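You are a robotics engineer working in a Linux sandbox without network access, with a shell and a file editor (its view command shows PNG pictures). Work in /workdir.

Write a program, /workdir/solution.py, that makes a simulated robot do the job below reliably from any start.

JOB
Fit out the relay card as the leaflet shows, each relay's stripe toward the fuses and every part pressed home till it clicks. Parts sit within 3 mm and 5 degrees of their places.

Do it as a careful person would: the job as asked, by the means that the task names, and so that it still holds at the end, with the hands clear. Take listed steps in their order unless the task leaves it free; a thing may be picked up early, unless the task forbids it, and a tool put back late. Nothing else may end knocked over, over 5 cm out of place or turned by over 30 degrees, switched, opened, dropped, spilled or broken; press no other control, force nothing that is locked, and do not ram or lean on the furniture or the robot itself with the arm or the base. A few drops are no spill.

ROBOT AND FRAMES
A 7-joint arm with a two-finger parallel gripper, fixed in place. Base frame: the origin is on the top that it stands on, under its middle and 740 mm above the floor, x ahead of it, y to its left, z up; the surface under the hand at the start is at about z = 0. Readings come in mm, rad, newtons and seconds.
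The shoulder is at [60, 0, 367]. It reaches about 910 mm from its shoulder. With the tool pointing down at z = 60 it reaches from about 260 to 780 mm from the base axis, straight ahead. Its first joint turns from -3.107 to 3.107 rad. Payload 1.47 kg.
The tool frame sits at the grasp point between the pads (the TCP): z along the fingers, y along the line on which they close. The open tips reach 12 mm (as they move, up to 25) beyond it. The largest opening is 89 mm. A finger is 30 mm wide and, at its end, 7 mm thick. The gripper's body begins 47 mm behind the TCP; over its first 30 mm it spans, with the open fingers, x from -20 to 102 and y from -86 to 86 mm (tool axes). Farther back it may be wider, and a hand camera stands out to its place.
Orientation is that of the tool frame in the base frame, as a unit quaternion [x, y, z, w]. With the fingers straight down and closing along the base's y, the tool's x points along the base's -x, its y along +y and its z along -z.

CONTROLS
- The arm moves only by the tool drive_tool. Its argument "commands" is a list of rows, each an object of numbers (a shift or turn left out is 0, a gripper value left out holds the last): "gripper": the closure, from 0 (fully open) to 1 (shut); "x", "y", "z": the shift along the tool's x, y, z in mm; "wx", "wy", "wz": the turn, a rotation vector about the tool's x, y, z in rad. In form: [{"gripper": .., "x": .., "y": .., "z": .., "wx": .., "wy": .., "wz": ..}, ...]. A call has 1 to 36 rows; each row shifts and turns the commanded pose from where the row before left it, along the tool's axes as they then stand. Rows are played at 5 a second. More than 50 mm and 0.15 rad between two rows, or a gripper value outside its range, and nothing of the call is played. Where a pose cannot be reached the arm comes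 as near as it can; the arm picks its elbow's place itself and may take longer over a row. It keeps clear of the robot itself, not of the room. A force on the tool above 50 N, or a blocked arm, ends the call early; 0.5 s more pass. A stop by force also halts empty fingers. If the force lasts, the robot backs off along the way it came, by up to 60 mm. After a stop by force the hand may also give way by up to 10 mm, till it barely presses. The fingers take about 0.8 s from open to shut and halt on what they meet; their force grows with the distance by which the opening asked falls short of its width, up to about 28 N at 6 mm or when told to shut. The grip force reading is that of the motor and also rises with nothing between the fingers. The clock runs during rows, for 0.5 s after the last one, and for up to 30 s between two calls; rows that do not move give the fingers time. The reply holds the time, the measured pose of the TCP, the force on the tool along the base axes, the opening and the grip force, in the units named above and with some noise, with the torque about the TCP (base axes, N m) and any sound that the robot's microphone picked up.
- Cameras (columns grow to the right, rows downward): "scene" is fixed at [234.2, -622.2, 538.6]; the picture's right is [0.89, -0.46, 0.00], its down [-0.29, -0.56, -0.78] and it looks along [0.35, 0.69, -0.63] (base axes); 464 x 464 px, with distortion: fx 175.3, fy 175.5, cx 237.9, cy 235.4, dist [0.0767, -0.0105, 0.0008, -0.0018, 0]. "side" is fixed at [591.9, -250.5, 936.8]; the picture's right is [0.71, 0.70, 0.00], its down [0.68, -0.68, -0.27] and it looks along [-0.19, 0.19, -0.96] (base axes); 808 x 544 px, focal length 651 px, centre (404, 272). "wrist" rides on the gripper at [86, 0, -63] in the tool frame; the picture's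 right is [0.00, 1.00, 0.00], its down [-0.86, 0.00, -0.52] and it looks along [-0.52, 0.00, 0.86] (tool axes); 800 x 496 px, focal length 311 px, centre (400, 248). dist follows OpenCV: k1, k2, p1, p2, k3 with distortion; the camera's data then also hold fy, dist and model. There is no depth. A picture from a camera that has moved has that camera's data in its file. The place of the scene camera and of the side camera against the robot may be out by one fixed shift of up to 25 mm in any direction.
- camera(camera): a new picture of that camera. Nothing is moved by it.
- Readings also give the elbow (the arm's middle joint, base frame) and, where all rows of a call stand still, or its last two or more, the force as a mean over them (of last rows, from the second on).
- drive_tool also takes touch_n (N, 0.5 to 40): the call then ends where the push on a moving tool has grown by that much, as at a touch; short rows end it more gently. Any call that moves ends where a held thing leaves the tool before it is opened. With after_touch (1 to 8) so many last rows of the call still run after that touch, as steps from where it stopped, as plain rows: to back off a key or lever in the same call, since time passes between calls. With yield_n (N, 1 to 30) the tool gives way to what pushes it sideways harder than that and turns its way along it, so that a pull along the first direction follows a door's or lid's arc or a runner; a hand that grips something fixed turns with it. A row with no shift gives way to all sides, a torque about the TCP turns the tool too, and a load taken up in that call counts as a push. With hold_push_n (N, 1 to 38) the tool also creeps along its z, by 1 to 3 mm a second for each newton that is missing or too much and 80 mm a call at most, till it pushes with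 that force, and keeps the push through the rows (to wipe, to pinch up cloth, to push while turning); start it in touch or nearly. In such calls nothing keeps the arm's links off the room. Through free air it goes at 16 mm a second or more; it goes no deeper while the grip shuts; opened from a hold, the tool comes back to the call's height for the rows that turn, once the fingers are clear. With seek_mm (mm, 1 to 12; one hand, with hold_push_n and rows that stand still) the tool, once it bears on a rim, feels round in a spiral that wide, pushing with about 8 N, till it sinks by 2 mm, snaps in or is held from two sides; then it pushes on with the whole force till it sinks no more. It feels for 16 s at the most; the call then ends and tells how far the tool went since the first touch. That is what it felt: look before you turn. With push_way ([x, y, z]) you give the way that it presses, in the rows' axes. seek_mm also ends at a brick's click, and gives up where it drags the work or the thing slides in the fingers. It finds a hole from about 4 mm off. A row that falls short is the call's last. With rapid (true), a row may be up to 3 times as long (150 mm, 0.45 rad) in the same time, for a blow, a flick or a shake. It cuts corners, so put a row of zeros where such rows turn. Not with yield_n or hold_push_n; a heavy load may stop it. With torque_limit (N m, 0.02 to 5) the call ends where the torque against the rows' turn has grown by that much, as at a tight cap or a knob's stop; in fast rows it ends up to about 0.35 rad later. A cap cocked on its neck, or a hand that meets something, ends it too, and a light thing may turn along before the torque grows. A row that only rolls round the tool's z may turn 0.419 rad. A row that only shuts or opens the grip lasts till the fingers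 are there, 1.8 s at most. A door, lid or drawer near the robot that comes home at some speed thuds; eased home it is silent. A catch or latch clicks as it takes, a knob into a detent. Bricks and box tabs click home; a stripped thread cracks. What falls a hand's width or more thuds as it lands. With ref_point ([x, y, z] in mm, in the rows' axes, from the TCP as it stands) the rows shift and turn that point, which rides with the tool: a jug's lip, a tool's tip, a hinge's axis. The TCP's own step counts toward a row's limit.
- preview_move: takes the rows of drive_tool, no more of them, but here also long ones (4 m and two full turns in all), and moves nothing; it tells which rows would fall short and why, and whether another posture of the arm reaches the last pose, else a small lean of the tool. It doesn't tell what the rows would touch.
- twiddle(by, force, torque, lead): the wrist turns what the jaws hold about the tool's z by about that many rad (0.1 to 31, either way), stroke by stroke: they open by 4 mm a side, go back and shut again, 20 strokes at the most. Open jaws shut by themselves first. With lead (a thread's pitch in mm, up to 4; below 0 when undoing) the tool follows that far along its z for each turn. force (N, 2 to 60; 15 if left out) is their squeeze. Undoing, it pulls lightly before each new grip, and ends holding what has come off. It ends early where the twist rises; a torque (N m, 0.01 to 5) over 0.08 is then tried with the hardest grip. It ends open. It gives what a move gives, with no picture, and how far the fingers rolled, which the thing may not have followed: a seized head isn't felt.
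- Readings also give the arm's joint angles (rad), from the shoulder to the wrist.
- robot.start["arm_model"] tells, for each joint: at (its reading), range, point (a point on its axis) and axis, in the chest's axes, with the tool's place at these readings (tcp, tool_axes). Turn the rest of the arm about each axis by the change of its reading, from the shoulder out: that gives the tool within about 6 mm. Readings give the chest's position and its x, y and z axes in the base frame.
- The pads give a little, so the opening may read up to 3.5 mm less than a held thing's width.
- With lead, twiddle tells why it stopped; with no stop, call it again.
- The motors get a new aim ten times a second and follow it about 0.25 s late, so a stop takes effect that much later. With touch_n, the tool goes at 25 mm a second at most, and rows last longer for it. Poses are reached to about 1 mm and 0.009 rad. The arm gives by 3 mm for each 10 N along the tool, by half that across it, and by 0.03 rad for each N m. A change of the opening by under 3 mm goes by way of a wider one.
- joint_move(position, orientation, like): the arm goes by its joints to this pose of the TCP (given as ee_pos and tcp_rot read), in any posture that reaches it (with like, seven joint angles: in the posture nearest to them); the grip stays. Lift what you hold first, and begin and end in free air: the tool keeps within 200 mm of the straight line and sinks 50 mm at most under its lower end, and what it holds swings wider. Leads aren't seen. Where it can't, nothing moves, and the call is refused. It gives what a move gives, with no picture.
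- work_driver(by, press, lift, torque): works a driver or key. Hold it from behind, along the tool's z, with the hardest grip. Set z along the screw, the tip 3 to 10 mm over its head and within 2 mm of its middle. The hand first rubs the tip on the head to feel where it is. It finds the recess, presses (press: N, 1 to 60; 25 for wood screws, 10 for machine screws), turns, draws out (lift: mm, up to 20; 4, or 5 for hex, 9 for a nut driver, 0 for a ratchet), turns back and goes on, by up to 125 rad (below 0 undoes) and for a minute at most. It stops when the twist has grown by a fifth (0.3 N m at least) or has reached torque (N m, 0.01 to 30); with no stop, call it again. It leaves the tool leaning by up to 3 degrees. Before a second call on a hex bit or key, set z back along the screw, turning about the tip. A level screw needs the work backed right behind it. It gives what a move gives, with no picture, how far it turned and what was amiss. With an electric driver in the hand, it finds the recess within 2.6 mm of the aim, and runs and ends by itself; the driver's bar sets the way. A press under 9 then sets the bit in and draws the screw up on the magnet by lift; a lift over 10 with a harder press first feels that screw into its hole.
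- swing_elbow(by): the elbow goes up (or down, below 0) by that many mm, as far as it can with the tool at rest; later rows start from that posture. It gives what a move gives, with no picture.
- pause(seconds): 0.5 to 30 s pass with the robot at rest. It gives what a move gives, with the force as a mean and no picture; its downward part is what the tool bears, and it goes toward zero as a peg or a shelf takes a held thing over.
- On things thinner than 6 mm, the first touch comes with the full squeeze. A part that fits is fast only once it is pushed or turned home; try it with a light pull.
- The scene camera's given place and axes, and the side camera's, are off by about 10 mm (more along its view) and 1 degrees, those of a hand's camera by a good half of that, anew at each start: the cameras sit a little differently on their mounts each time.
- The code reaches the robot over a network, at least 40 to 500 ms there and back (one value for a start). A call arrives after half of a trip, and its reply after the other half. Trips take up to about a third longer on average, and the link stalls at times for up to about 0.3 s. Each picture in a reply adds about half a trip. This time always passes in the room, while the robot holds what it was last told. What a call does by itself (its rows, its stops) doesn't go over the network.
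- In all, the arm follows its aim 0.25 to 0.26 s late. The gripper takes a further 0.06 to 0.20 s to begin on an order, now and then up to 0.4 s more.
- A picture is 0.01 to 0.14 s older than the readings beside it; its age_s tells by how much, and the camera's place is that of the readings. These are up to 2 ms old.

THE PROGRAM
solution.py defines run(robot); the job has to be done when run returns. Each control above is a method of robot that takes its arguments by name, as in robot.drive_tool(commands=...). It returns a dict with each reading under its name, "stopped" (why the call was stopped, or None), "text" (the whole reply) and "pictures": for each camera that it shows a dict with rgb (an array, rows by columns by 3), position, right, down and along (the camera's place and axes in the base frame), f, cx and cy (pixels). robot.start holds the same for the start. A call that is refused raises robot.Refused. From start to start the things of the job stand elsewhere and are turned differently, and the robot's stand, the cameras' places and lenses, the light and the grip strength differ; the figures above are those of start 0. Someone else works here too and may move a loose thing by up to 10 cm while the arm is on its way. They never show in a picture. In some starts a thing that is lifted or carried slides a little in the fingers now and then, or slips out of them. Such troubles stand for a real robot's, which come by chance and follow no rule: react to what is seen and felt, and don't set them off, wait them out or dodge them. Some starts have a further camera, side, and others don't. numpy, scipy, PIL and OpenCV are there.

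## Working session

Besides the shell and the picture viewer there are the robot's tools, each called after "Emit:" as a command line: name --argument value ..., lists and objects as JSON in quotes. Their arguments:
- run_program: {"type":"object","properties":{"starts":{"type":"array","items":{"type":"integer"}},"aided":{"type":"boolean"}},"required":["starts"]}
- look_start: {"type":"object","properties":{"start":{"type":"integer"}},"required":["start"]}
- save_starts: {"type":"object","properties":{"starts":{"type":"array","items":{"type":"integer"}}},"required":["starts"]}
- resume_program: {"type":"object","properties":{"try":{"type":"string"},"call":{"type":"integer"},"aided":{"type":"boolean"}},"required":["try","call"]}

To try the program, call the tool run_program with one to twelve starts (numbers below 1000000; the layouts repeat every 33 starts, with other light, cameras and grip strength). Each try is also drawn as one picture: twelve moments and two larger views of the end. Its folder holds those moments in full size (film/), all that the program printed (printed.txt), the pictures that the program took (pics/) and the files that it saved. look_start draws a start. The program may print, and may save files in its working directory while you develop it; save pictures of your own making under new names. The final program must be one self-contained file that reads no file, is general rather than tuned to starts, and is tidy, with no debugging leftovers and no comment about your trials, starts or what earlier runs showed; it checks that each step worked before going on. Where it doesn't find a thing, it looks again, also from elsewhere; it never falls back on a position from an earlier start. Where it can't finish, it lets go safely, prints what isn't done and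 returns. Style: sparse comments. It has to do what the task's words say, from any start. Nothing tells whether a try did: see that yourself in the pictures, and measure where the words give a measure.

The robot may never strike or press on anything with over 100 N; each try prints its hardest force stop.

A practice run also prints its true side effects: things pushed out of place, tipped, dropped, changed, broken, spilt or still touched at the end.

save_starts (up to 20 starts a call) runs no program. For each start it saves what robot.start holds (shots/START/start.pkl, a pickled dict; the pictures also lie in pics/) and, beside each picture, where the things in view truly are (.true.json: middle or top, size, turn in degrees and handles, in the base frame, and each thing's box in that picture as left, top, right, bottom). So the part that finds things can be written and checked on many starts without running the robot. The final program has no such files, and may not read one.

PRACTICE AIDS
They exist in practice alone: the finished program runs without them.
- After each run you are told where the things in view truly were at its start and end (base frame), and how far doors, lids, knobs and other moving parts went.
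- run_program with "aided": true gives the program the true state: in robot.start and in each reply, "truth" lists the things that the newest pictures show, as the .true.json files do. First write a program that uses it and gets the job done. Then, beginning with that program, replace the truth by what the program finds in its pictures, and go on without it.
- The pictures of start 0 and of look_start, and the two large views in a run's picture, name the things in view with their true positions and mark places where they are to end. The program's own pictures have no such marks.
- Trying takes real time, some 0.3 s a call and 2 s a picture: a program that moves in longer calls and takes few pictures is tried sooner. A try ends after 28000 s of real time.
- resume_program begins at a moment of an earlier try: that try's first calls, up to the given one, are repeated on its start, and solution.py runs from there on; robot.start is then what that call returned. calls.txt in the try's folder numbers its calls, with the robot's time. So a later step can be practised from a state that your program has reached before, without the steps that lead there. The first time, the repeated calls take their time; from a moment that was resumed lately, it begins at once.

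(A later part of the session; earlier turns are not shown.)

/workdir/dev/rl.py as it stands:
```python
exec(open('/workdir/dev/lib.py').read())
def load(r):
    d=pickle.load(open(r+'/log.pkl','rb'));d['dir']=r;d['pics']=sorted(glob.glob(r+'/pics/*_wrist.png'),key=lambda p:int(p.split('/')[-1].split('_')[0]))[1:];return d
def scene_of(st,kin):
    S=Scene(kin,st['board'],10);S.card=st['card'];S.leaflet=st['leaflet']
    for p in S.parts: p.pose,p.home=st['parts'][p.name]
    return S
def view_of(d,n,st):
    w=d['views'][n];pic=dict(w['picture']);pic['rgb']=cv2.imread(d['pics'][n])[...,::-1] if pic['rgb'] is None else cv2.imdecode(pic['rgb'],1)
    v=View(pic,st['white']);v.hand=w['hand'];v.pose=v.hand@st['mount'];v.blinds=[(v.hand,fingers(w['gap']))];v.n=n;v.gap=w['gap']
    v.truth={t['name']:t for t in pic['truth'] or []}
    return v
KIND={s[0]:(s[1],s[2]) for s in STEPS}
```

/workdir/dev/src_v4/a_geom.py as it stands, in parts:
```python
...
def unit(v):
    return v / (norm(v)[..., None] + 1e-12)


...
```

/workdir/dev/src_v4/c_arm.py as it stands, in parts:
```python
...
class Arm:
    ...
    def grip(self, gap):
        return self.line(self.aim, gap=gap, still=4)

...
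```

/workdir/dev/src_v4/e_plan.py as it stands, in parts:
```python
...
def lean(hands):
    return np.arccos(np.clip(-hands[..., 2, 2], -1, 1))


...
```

```bash
cd /workdir/dev; cat > t_ins.py <<'E'
exec(open('rl.py').read())
import sys,collections
rows=[]
for r in sorted(sum([glob.glob('../runs/%s_*'%p) for p in sys.argv[1:]],[])):
    try: d=load(r)
    except Exception: continue
    L=d['log']
    for i,x in enumerate(L):
        if x['f']=='insert': name=x['args'][1][1];pecks=-1
        if x['f']=='in_hand' and x.get('out') is not None: grip=x['out'];g0=x['args'][2];pecks+=1
        if x['f']=='drive_home':
            j=i+1;calls=[]
            while L[j]['f']=='drive_tool' and 'touch_n' in L[j]['args']: calls.append(L[j]);j+=1
            prev=L[i-1];clicked=[k for k,c in enumerate([prev]+calls) if c['out'].get('heard')]
            n=(calls or [prev])[-1]['n']
            tr=[t for w in d['views'] if w['call']>n for t in w['picture']['truth'] or [] if t['name']==name]
            tr0=[t for w in d['views'] if w['call']<n for t in w['picture']['truth'] or [] if t['name']==name]
            F=np.array((calls or [prev])[-1]['out']['contact_force'])
            R=Rot.from_quat(prev['out']['tcp_rot']).as_matrix();tx=unit(R[:,0]*[1,1,0])
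            lat=np.array(prev['out']['ee_pos'])-np.array((calls or [prev])[-1]['out']['ee_pos'])
            rows.append((r[8:],name,pecks,int(np.degrees(lean(grip))),grip[:3,3].round(0).tolist(),clicked[0] if clicked else -1,tr0[-1]['tilt'] if tr0 else None,tr[0]['tilt'] if tr else None,x.get('out'),round(F@tx,1),round(F[2],1),round(-lat@tx,1)))
print(len(rows))
for k in 'relay','fuse','block':
    R=[x for x in rows if k in x[1]]
    print(k,len(R),'clicked at',collections.Counter(x[5] for x in R),'pecks',sorted(collections.Counter(x[2] for x in R).items()))
    for lo,hi in (0,12),(12,25),(25,40),(40,90):
        S=[x for x in R if lo<=x[3]<hi];print('  lean',lo,len(S),'click',dict(collections.Counter(x[5] for x in S)),'tilt',dict(collections.Counter(x[7] for x in S)))
for x in rows:
    if x[5]==-1 or (x[7] or 0)>=2: print(*x)
E
python3 t_ins.py 016 018 019 020; grep -h -A3 '^ *press' ../runs/0{16,18,19,20}_*/trace.txt 2>/dev/null | grep ' 32 ' | cut -c1-120 | head -40
```

```text
317
relay 121 clicked at Counter({1: 113, 2: 6, -1: 2}) pecks [(1, 110), (2, 8), (3, 1), (4, 2)]
  lean 0 83 click {1: 79, 2: 4} tilt {1: 52, 0: 26, 2: 5}
  lean 12 17 click {1: 17} tilt {1: 10, 0: 5, 2: 2}
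  lean 25 16 click {1: 16} tilt {1: 10, 0: 5, 2: 1}
  lean 40 5 click {-1: 2, 2: 2, 1: 1} tilt {14: 1, 1: 2, 5: 1, 3: 1}
fuse 121 clicked at Counter({1: 104, -1: 10, 2: 7}) pecks [(1, 114), (2, 2), (3, 4), (7, 1)]
  lean 0 2 click {1: 2} tilt {1: 1, 0: 1}
  lean 12 13 click {1: 13} tilt {0: 10, 1: 3}
  lean 25 99 click {1: 84, 2: 6, -1: 9} tilt {0: 82, 143: 1, 1: 14, 180: 1, 48: 1}
  lean 40 7 click {1: 5, -1: 1, 2: 1} tilt {0: 6, 1: 1}
block 75 clicked at Counter({1: 75}) pecks [(1, 67), (2, 4), (3, 3), (4, 1)]
  lean 0 55 click {1: 55} tilt {0: 29, 1: 23, 4: 1, 2: 2}
  lean 12 8 click {1: 8} tilt {0: 2, 1: 5, 5: 1}
  lean 25 12 click {1: 12} tilt {1: 4, 0: 5, 3: 2, 2: 1}
  lean 40 0 click {} tilt {}
016_start102 orange relay 1 47 [0.0, -0.0, 36.0] -1 3 14 True -0.3 -0.2 -0.1
016_start102 yellow fuse 1 29 [-12.0, -0.0, 23.0] -1 3 143 True 0.4 17.6 4.5
016_start103 red fuse 1 27 [-16.0, -0.0, 31.0] -1 3 0 True -1.4 22.0 3.0
016_start103 yellow fuse 1 30 [-11.0, -0.0, 24.0] -1 1 1 True -2.0 1.7 -0.4
016_start104 white relay 1 1 [-0.0, 0.0, 20.0] 1 1 2 True -0.8 0.9 0.1
016_start106 green fuse 1 37 [-12.0, -0.0, 26.0] -1 6 180 True 3.5 13.8 5.9
016_start115 short terminal block 1 5 [-1.0, -0.0, 27.0] 1 0 4 True -2.7 -0.6 -1.8
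016_start118 green fuse 1 27 [-14.0, -0.0, 27.0] -1 4 1 True -1.1 23.5 2.8
016_start99 yellow fuse 1 45 [-5.0, 0.0, 30.0] -1 1 1 True -2.8 0.8 -1.8
018_start141 red fuse 1 29 [-15.0, -0.0, 28.0] -1 1 0 True -1.6 2.8 0.6
018_start146 short terminal block 1 12 [-6.0, 0.0, 25.0] 1 6 5 True 1.3 15.9 -0.9
018_start162 long terminal block 3 28 [-8.0, -0.0, 26.0] 1 3 3 True 1.8 0.2 -0.0
019_start142 white relay 1 2 [-0.0, 0.0, 19.0] 1 2 2 True 1.3 -0.8 0.6
019_start152 long terminal block 1 0 [-0.0, -0.0, 23.0] 1 2 2 True -0.2 1.3 -0.6
019_start159 orange relay 3 14 [4.0, -0.0, 21.0] 1 1 2 True 1.8 0.3 0.0
019_start159 short terminal block 1 5 [1.0, 0.0, 24.0] 1 2 2 True 2.9 -0.1 0.2
019_start161 orange relay 1 9 [-0.0, -0.0, 22.0] 1 2 2 True 2.0 -1.3 0.1
020_start136 red fuse 1 39 [-12.0, 0.0, 23.0] -1 1 48 True -3.7 19.3 0.6
020_start163 white relay 1 23 [-1.0, -0.0, 26.0] 1 1 2 True 0.4 0.6 -0.2
020_start164 blue relay 1 37 [-0.0, -0.0, 28.0] 1 2 2 True -4.4 16.0 -0.4
020_start165 short terminal block 1 29 [-9.0, 0.0, 29.0] 1 1 3 True -2.5 18.4 1.3
020_start174 orange relay 1 8 [-0.0, -0.0, 21.0] 1 1 2 True 2.2 -0.4 -0.3
020_start174 white relay 4 45 [-4.0, -0.0, 32.0] -1 6 5 True 0.2 0.6 -0.2
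020_start174 green fuse 7 33 [-17.0, -0.0, 28.0] -1 5 0 True 0.8 1.6 0.0
020_start180 blue relay 1 41 [2.0, -0.0, 33.0] 2 1 3 True -6.9 22.3 0.3
020_start180 green fuse 1 32 [-18.0, -0.0, 29.0] -1 2 0 True 1.7 25.8 3.5
020_start185 short terminal block 1 30 [-8.0, -0.0, 29.0] 1 1 2 True -0.8 -0.7 -0.1
020_start191 orange relay 1 7 [0.0, 0.0, 24.0] 1 2 2 True -1.1 1.0 -0.2
   #345 drive n25 32 [ 561.1 -246.7   90.6] F [-0.6 -0.9  1.8] g 0.0 22.2 @25: touch 
   #391 drive n25 32 [ 553.8 -246.3   86.3] F [-0.2  0.2  0.7] g 0.4 20.8 @25: touch snap
   #489 drive n25 32 [ 518.8 -245.1   86.3] F [0.3 1.  2.1] g 0.1 23.0 @25: touch snap
   #529 drive n25 32 [320.8 246.1  86.4] F [-0.3 -0.7  2.6] g 0.1 16.2 @24: touch snap
   #314 drive n25 32 [374.8 -26.6  86.3] F [-1.3 -0.2  2.9] g 0.0 22.1 @22: touch snap
   #236 drive n25 32 [ 196.2 -349.7   86.5] F [-0.7  0.5  2.8] g 0.0 21.5 @24: touch snap
   #227 drive n25 32 [ 258.3 -496.5   94.6] F [-0.1  0.1  0.3] g 0.0 22.1 @24: touch 
   #273 drive n25 32 [ 256.1 -495.8   94.8] F [0.3 0.  1.2] g 0.1 23.0 @23: touch 
   #299 drive n25 32 [ 255.9 -495.3   94.6] F [0.  0.6 2.2] g 0.0 22.6 @23: touch 
   #325 drive n25 32 [ 256.1 -495.8   94.4] F [-0.7 -0.1  1.4] g 0.1 23.6 @22: touch 
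   #351 drive n25 32 [ 256.3 -496.9   94.3] F [0.7 0.1 0.8] g 0.0 20.7 @23: touch 
   #396 drive n25 32 [ 256.3 -495.3   94. ] F [-1.   0.9  2. ] g 0.0 23.4 @24: touch 
   #422 drive n25 32 [ 255.8 -496.1   94. ] F [-0.2 -0.9  1. ] g 0.0 19.1 @23: touch 
   #459 drive n25 32 [ 256.3 -496.6   93.8] F [0.6 0.5 1. ] g 0.1 22.5 @23: touch 
   #485 drive n25 32 [ 256.4 -496.4   93.4] F [-0.6 -0.1  1.3] g 0.2 22.2 @24: touch 
   #511 drive n25 32 [ 255.6 -496.4   93.3] F [ 0.5 -0.1  1.3] g 0.0 20.4 @24: touch 
   #558 drive n25 32 [ 256.9 -496.7   92.5] F [-0.7  0.8  1.1] g 0.0 19.8 @25: touch 
   #867 drive n25 32 [ 197.  -422.9   86.6] F [-0.1 -0.4  1. ] g 0.1 21.3 @24: touch snap
   #596 drive n25 32 [ 436.1 -160.2   86.5] F [-0.5  0.7  1.6] g 0.0 21.3 @24: touch snap
```

```bash
cd /workdir/runs; p() { awk -v n="$2" '$0 ~ "insert  "n {c++} c=='$3' && !done {print; if ($0 ~ /=attempt|!! attempt/) done=1}' $1/trace.txt | grep -v 'snap V\|agreement\|follow_card' | cut -c1-150; echo; }; p 020_start136 "red fuse" 1; p 016_start102 "yellow fuse" 1;  p 020_start180 "green fuse" 2; p 018_start141 "red fuse" 1; p 016_start102 "orange relay" 1; p 020_start174 "green fuse" 1 | tail -14
```

```text
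  insert  red fuse
   in_hand  red T[-12.7   0.   24.4] r[  -0. -150.   -0.] V66 -> T[-14.    0.1  25.1] r[   0.1 -151.2    0.2] 0s
   in_hand  red T[-12.7   0.   24.4] r[  -0. -150.   -0.] V67 -> T[-12.    0.1  23.4] r[   0.1 -140.9    0.2] 1s
   #367 drive n5 12 [ 576.8 -245.2   80.8] F [-0.6 -1.4  0.2] g 28.6 23.6  
   #368 drive n2 12 [ 576.4 -245.1   79. ] F [-0.7 -0.7  0.1] g 28.6 24.1  
   #369 drive n2 12 [ 575.3 -245.2   77.8] F [0.4 1.4 0.1] g 28.6 23.8  
   #370 drive n15 9 [ 572.5 -245.9   63.6] F [-1.8 -0.8  0.8] g 28.6 23.3 @15: touch 
   drive_home  62.20 12.00
    #371 drive n9 18.2 [ 572.9 -246.3   63.1] F [-4.5  0.3 16.1] g 28.6 23.7  
    #372 drive n4 10.899999999999999 [ 573.1 -246.3   63. ] F [-3.7  0.1 19.3] g 28.6 23.6  
   =drive_home -> True 6s
   let_go  38.00
    #373 drive n2  [ 572.9 -246.4   63.4] F [-1.6  0.9  3.9] g 28.6 23.9  
    #374 drive n5  [ 571.5 -247.    61.9] F [ 0.4 -0.3 -0.1] g 38.0 0.0  
 =attempt -> False 89s

  insert  yellow fuse
   REFUSED joint_move it found no way there; nothing moved [-1.5, 0.97, 0.02, 1.36, 1.12, 1.28, -2.28] [-1.2, 0.16, -0.01, 2.45, 0.21, 1.04, 0.21]
    rate 1.44 1.56 1.68 1.64 1.59
   in_hand  yellow T[-12.2   0.   22.9] r[  -0. -150.   -0.] V54 [-0.2  0.   0.7] -> T[-12.2  -0.   22.8] r[  -0.  -150.1   -0. ] 1s
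    rate 1.41 1.61 1.54 1.49 1.57
   in_hand  yellow T[-12.2  -0.   22.8] r[  -0.  -150.1   -0. ] V55 [-0.2  0.   0.7] -> T[-12.2  -0.1  22.6] r[  -0.1 -150.3   -0.2] 0s
   #282 drive n4 12 [ 195.6 -256.2   80. ] F [-0.3  0.2 -1.2] g 28.8 28.3  
   #283 drive n15 9 [ 195.9 -256.2   78.4] F [ 0.3 -0.3  1.9] g 28.8 27.7 @5: touch 
   #284 drive n2  [ 195.6 -255.9   79.7] F [-0.4  0.3  0.1] g 28.8 27.8  
   #285 drive n2 12 [ 196.9 -256.5   80.7] F [ 0.9 -0.8 -0.4] g 28.8 28.1  
   #286 drive n15 9 [ 196.6 -256.2   78.1] F [-0.1 -0.7  1.7] g 28.8 27.8 @6: touch 
   #287 drive n2  [ 196.8 -256.3   80.1] F [ 0.  -0.1 -0.1] g 28.8 28.5  
   #288 drive n2 12 [ 196.4 -254.2   80. ] F [-0.4 -0.4 -0.8] g 28.8 28.2  
   #289 drive n15 9 [ 195.8 -253.2   66.4] F [0.2 3.3 1.1] g 28.8 27.5 @15: touch 
   drive_home  65.25 12.00
    #290 drive n10 17.9 [ 196.4 -256.1   63.8] F [-2.5  0.7 17.8] g 28.8 27.5  
    #291 drive n4 9.2 [ 196.7 -257.7   61.5] F [-0.5 -0.4 17.6] g 28.8 27.7  
   =drive_home -> True 9s
   let_go  38.00
    #292 drive n2  [ 196.6 -257.9   61.9] F [0.4 0.5 1.1] g 28.8 27.8  
    #293 drive n5  [ 196.6 -257.8   61.8] F [-0.1 -0.1  0. ] g 38.1 0.1  
 =attempt -> False 109s

  insert  green fuse
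   in_hand  green T[-12.1   0.   23.5] r[  -0. -150.   -0.] V103 -> T[-17.7  -0.1  29.2] r[  -0.1 -151.7   -0.1] 0s
   in_hand  green T[-12.1   0.   23.5] r[  -0. -150.   -0.] V104 -> T[-17.8  -0.1  29.5] r[  -0.1 -147.4   -0.1] 1s
   #551 drive n5 12 [ 457.3 -180.1   81.8] F [ 0.1  0.2 -0.6] g 29.0 28.3  
   #552 drive n15 9 [ 457.8 -180.2   72.2] F [ 0.7 -0.5  1. ] g 29.0 27.9 @12: touch 
   drive_home  66.81 12.00
    #553 drive n14 18.0 [ 458.6 -180.9   71.2] F [0.  0.9 1.5] g 29.0 27.8 @13: touch 
    #554 drive n16 25.5 [ 460.3 -182.6   67.8] F [ 0.7 -1.7 25.8] g 29.0 27.7  
   =drive_home -> True 10s
   let_go  38.00
    #555 drive n2  [ 459.1 -181.3   68.6] F [-2.8  1.8  4.8] g 29.0 27.8  
    #556 drive n5  [ 459.  -181.2   68.6] F [ 0.3 -0.5  0.2] g 38.1 0.1  
 =attempt -> False 178s

  insert  red fuse
   in_hand  red T[-11.8   0.   24.3] r[  -0. -150.   -0.] V41 -> T[-14.1  -0.   27. ] r[  -0.  -150.6   -0.1] 1s
   in_hand  red T[-11.8   0.   24.3] r[  -0. -150.   -0.] V42 -> T[-14.6  -0.   27.6] r[  -0.1 -150.1   -0.1] 1s
   #213 drive n4 12 [ 196.3 -375.3   83.5] F [ 0.8  1.  -0.7] g 28.6 27.7  
   #214 drive n15 9 [ 195.8 -375.2   72.6] F [0.  0.6 0.4] g 28.6 27.9 @12: touch 
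   drive_home  67.94 12.00
    #215 drive n13 18.6 [ 196.  -376.    70.8] F [ 0.3  0.9 -0.1] g 28.6 27.6 @11: touch 
    #216 drive n15 27.1 [ 196.1 -375.8   70.5] F [-0.5  1.6  2.8] g 28.6 27.6 @13: touch 
   =drive_home -> True 14s
   let_go  38.00
    #217 drive n5  [ 196.1 -375.6   69.8] F [0.8 0.6 0.3] g 38.3 0.0  
 =attempt -> False 103s

  insert  orange relay
   REFUSED joint_move it found no way there; nothing moved [-0.72, 0.17, 0.02, 2.66, 1.17, -0.27, 0.54] [-1.08, -0.39, 0.05, 2.91, 1.17, 0.51, 1.07]
    rate 1.04 1.04 1.04 1.11 1.11
   in_hand  orange T[-0.5  0.  27.4] r[ 110.4 -110.4  -29.6] V20 [-0.2  0.   0.7] -> T[-0.6  0.1 27.1] r[ 110.1 -110.   -29.8] 1s
    rate 0.47 0.87 0.93 0.99 1.13
   in_hand  orange T[-0.6  0.1 27.1] r[ 110.1 -110.   -29.8] V21 [-0.2  0.   0.7] -> T[ 0.2 -0.1 35.9] r[ 99.2 -99.2 -43.4] 1s
   #106 drive n5 12 [ 229.4 -215.4   92.1] F [ 0.3 -0.2 -0.4] g 28.0 28.1  
   #107 drive n13 9 [ 229.  -214.9   82.6] F [0.  0.3 0.5] g 28.0 28.0 @11: touch 
   drive_home  78.58 10.00
    #108 drive n12 18.5 [ 229.1 -214.9   82.2] F [0.4 0.  0.7] g 28.0 28.3 @7: touch 
    #109 drive n14 26.3 [ 229.1 -215.    81.8] F [ 0.3  0.9 -0.2] g 28.0 27.8 @9: touch 
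   =drive_home -> True 8s
   let_go  37.00
    #110 drive n5  [ 230.1 -215.4   81.8] F [ 0.2 -0.3  0.6] g 36.6 0.0  
 =attempt -> False 86s

   #839 drive n4 12 [ 197.1 -450.4   80.4] F [-0.3 -1.2  0. ] g 29.2 28.2  
   #840 drive n15 9 [ 197.4 -451.1   76.6] F [0.1 0.1 1.8] g 29.2 28.3 @9: touch 
   #841 drive n2  [ 197.2 -450.1   80.7] F [-1.   0.3  0.1] g 29.2 27.6  
   in_hand  green T[-11.9   0.   24.6] r[  -0. -150.   -0.] V175 -> T[-16.7  -0.1  27.8] r[  -0.1 -146.3   -0.1] 0s
   #844 drive n4 12 [ 196.5 -446.6   80.1] F [-1.4  0.3 -0.4] g 29.2 28.0  
   #845 drive n15 9 [ 196.5 -447.4   71. ] F [-0.6  0.6  0.3] g 29.2 28.1 @12: touch 
   drive_home  65.71 12.00
    #846 drive n14 18.7 [ 196.4 -447.8   69.3] F [-0.4 -2.1  0.8] g 28.8 28.1 @13: touch 
    #847 drive n15 26.2 [ 196.5 -447.4   67.6] F [-1.7 -0.8  1.6] g 28.8 27.6 @15: touch 
   =drive_home -> True 16s
   let_go  38.00
    #848 drive n5  [ 196.7 -446.5   67.6] F [ 0.   1.1 -0.2] g 38.2 0.1  
 =attempt -> False 165s
```

```bash
cd /workdir/runs; grep -A48 '#110 drive' 016_start102/trace.txt | grep -v 'snap V\|agreement\|follow_card\|rate' | cut -c1-170; cd ../dev; cat > t_short.py <<'E'
exec(open('rl.py').read())
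import sys,collections
rows=[]
for r in sorted(sum([glob.glob('../runs/%s_*'%p) for p in sys.argv[1:]],[])):
    try: d=load(r)
    except Exception: continue
    L=d['log']
    for i,x in enumerate(L):
        if x['f']=='insert': name=x['args'][1][1]
        if x['f']=='drive_home':
            j=i+1;calls=[]
            while L[j]['f']=='drive_tool' and 'touch_n' in L[j]['args']: calls.append(L[j]);j+=1
            prev=L[i-1];clicked=[k for k,c in enumerate([prev]+calls) if c['out'].get('heard')]
            rows.append((name.split()[-1],clicked[0] if clicked else -1,round(prev['out']['ee_pos'][2]-x['args'][1],1),round(calls[-1]['out']['ee_pos'][2]-x['args'][1],1)))
for k in 'relay','fuse','block':
    for c in 1,2,-1:
        S=sorted(x[2:] for x in rows if x[0]==k and x[1]==c)
        if S: print(k,c,len(S),np.percentile([s[0] for s in S],[0,2,10,50,90,100]) if len(S)>12 else S)
E
python3 t_short.py 016 018 019 020
```

```text
    #110 drive n5  [ 230.1 -215.4   81.8] F [ 0.2 -0.3  0.6] g 36.6 0.0  
 =attempt -> False 86s
 attempt  orange relay
  locate  orange relay
   search  orange [ 255.5 -215.1   57.6] [V22 V23 V24] .. -> [T[ 251.1 -215.2   60.1] r[ 11.5 -11.  -89.1] 0.97 0.79] 5s
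  plan  orange relay True -> Plan c1.9 w28 g42 tilt30 at[ 8.   0.  23.3] way[-0.2 -0.   1. ] 6s
  pick  orange relay Plan c1.9 w28 g42 tilt30 at[ 8.   0.  23.3] way[-0.2 -0.   1. ]
   confirm  orange relay -> True 2s
   #128 drive n6 4 [ 238.7 -219.8  108.8] F [-0.1 -0.6  0.5] g 41.9 0.0  
   #129 drive n7 4 [ 244.8 -219.6   86.5] F [-0.4  0.4  0. ] g 41.9 0.0  
   #130 drive n3 4 [ 244.8 -220.7   84. ] F [1.1 0.1 0.1] g 41.9 0.2  
   #131 drive n5  [ 244.7 -220.7   84. ] F [ 0.8  0.  -0.1] g 28.1 27.7  
   #132 drive n10 12 [ 232.6 -220.4  131.9] F [-0.4  0.3 -1.1] g 28.1 28.0  
  insert  orange relay
   in_hand  orange T[ 7.8  0.  24.1] r[-173.9   -0.    46.6] V26 [0.5 0.  0.9] -> T[ 7.5 -0.2 23.8] r[173.5   0.2 -46.8] 1s
   in_hand  orange T[ 7.5 -0.2 23.8] r[173.5   0.2 -46.8] V27 [0.5 0.  0.9] -> T[ 7.4 -0.3 23.7] r[173.    0.5 -47.7] 0s
   #139 drive n4 12 [ 255.4 -221.7   91.9] F [ 0.  -1.1 -0.1] g 28.1 27.7  
   #140 drive n13 9 [ 255.9 -221.5   83.6] F [-0.4 -0.1  0.3] g 28.1 27.7 @11: touch 
   drive_home  78.29 10.00
    #141 drive n14 18.7 [ 256.  -221.2   78.8] F [0.1 1.2 0.8] g 28.1 28.3 @14: touch snap
   =drive_home -> True 5s
   let_go  37.00
    #142 drive n5  [ 256.  -221.2   78.8] F [-0.1  0.3  0.2] g 36.8 0.1  
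  confirm  orange relay -> True 2s
 =attempt -> True 87s
 attempt  blue relay
  locate  blue relay
relay 1 113 [3.8  4.32 4.82 5.3  5.9  6.6 ]
relay 2 6 [(np.float64(4.6), np.float64(-0.3)), (np.float64(4.9), np.float64(-0.8)), (np.float64(5.2), np.float64(-0.1)), (np.float64(5.3), np.float64(-0.1)), (np.float64(5.4), np.float64(-0.1)), (np.float64(6.5), np.float64(-0.0))]
relay -1 2 [(np.float64(4.0), np.float64(3.2)), (np.float64(4.8), np.float64(0.7))]
fuse 1 104 [3.4  3.82 4.43 5.   6.   7.7 ]
fuse 2 7 [(np.float64(4.5), np.float64(-1.0)), (np.float64(4.9), np.float64(-1.1)), (np.float64(5.7), np.float64(-0.1)), (np.float64(6.1), np.float64(-2.1)), (np.float64(6.4), np.float64(-2.1)), (np.float64(6.5), np.float64(-0.4)), (np.float64(8.7), np.float64(-1.3))]
fuse -1 10 [(np.float64(1.1), np.float64(-3.3)), (np.float64(1.2), np.float64(-3.7)), (np.float64(1.4), np.float64(0.8)), (np.float64(4.3), np.float64(2.4)), (np.float64(4.7), np.float64(2.6)), (np.float64(5.3), np.float64(-1.5)), (np.float64(5.3), np.float64(1.9)), (np.float64(5.4), np.float64(1.0)), (np.float64(6.7), np.float64(3.9)), (np.float64(8.7), np.float64(4.7))]
block 1 75 [4.3  4.4  4.5  5.2  6.06 6.8 ]
```

```bash
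cd /workdir/runs; grep -n -m1 -B12 -A22 '^ *shove' 020_start164/trace.txt | grep -v 'snap V\|agreement\|follow_card' | cut -c1-170; cd ../dev; cat t_dropplan.py; head -c 1800 t_drop.py
```

```text
287-   search  red [412.3 287.8  42. ] [V52 V53 V54] .. -> [T[411.3 267.8  41.2] r[ 38.1  83.  -96.3] 1.04 0.75] 2s
288-   search  green [337.3 334.9  25.6] [V52 V53 V54] .. -> [T[337.2 335.3  26.2] r[ 1.1  0.3 15.9] 0.91 0.36] 1s
289-   hunt  [V52 V53 V54] .. 0.62 2
290-  plan  red fuse True -> None 3s
291-  plan  red fuse False -> None 3s
292-  plan  red fuse False -> None 8s
293-  make_room  red fuse
294:   shove  red fuse
295-    #304 drive n6 4 [429.9 260.4  95. ] F [-0.8  0.2 -1.1] g 0.0 21.7  
296-    #305 drive n7 4 [429.9 259.8  72.4] F [-0.2 -0.1  0.6] g 0.0 22.1  
297-    #306 drive n3 4 [430.2 260.1  68.3] F [ 0.1  1.1 -0.3] g 0.0 22.5  
298-    #307 drive n8 6 [422.  263.5  70.6] F [ 1.2 -0.3  1.2] g 0.0 22.1 @6: touch 
299-    #308 drive n1  [424.4 262.9  68.2] F [ 0.2 -0.1 -0.4] g 0.0 22.1  
300- =attempt -> False 81s
301- survey 
308-  find_leaflet T[480.3 275.8  -0.2] r[-0.   0.  -0.1] [V55 V56 V57 V58 V59 V60] -> T[487.7 472.9  -0.2] r[-30.7   0.5  -1.7] 5s
309-  hunt  [V55 V56 V57 V58 V59 V60] .. 0.45 1
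310-   search  red [408.3 267.9  51.8] [V56 V58 V55] .. 5 -> [T[411.8 267.   40.5] r[ 40.8  99.8 -97.5] 0.97 0.74] 3s
311-   search  red [428.2 247.9   5.8] [V56 V58 V57] .. 5 -> [T[415.3 247.7  16.9] r[-159.5   -7.6   28.3] -0.74 0.00] 4s
312-   search  red [380.3 272.    5.8] [V56 V58 V55] .. 5 -> [T[395.1 281.   15.5] r[  7.3 157.5 -38.3] -1.04 0.00] 3s
313-   search  red [400.3 295.9   5.8] [V56 V58 V55] .. 5 -> [T[401.1 286.4  -2.1] r[ 43.6 139.7 -89.8] -1.24 0.00] 1s
314-   search  red [416.2 223.9   5.8] [V56 V57 V58] .. 5 -> [T[422.9 234.2  -0.2] r[-60.3 -73.9  67.7] -0.92 0.00] 2s
315- attempt  red fuse
316-  locate  red fuse
exec(open('/workdir/dev/rl.py').read())
drops=pickle.load(open('drops.pkl','rb'))
d=load('/workdir/runs/'+sys.argv[1]);kin=Kinematics(d['start']);st=d['end'];none=[]
for i,Ts in enumerate(drops):
    S=scene_of(st,kin)
    for j,p in enumerate(S.parts): p.pose,p.home=(S.card@p.seat,True) if j<i else (None,False)
    p=S.parts[i];s=''
    for k,T in enumerate(Ts):
        p.pose=S.card@T
        pl=S.plan(p,False);tag='s'
        if pl is None: pl=S.plan(p,False,True);tag='R'
        s+=' %s%.0f'%(tag,pl.cost) if pl else ' NONE'
        if pl is None: none.append((i,k))
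    print(p.name[:11].ljust(11),s,flush=True)
for i,k in none: T=drops[i][k];print(i,k,T[:3,3],np.degrees(np.arccos(T[2,:3])).round())
exec(open('/workdir/dev/rl.py').read())
rng=np.random.default_rng(0);out=[]
S=Scene(None,frame(),10)
for i,part in enumerate(S.parts):
    n=14;k=part.kind
    solids=S.ground()+[(S.card,CARD.boxes),(S.board,BOARD.boxes[1:])]+[(p.seat,p.kind.boxes) for p in S.parts[:i]]
    T=frame(Rot.random(n,random_state=i).as_matrix(),part.seat[:3,3]*[1,1,0]+np.c_[rng.normal(size=(n,2))*16,np.full(n,95)])
    for r in range(330):
        s=np.array([1.2,1.2,1.2,.1,.1,.1])*(1 if r<200 else .3)
        st=rng.normal(size=(n,10,6))*s*(rng.random((n,10,6))<.6);st[:,0]=0;st[:,1]=[0,0,-s[2],0,0,0]
        tr=nudged(T[:,None],st);c=clearance(tr.reshape(-1,4,4),k.boxes,solids,.1).reshape(n,10)
        cost=tr[...,2,3]+.15*norm(st[...,:2])+1e3*(c<0)
        T=tr[np.arange(n),cost.argmin(1)]
    out.append(T);print(part.name,T[:,2,3].round())
pickle.dump(out,open('drops.pkl','wb'))
```

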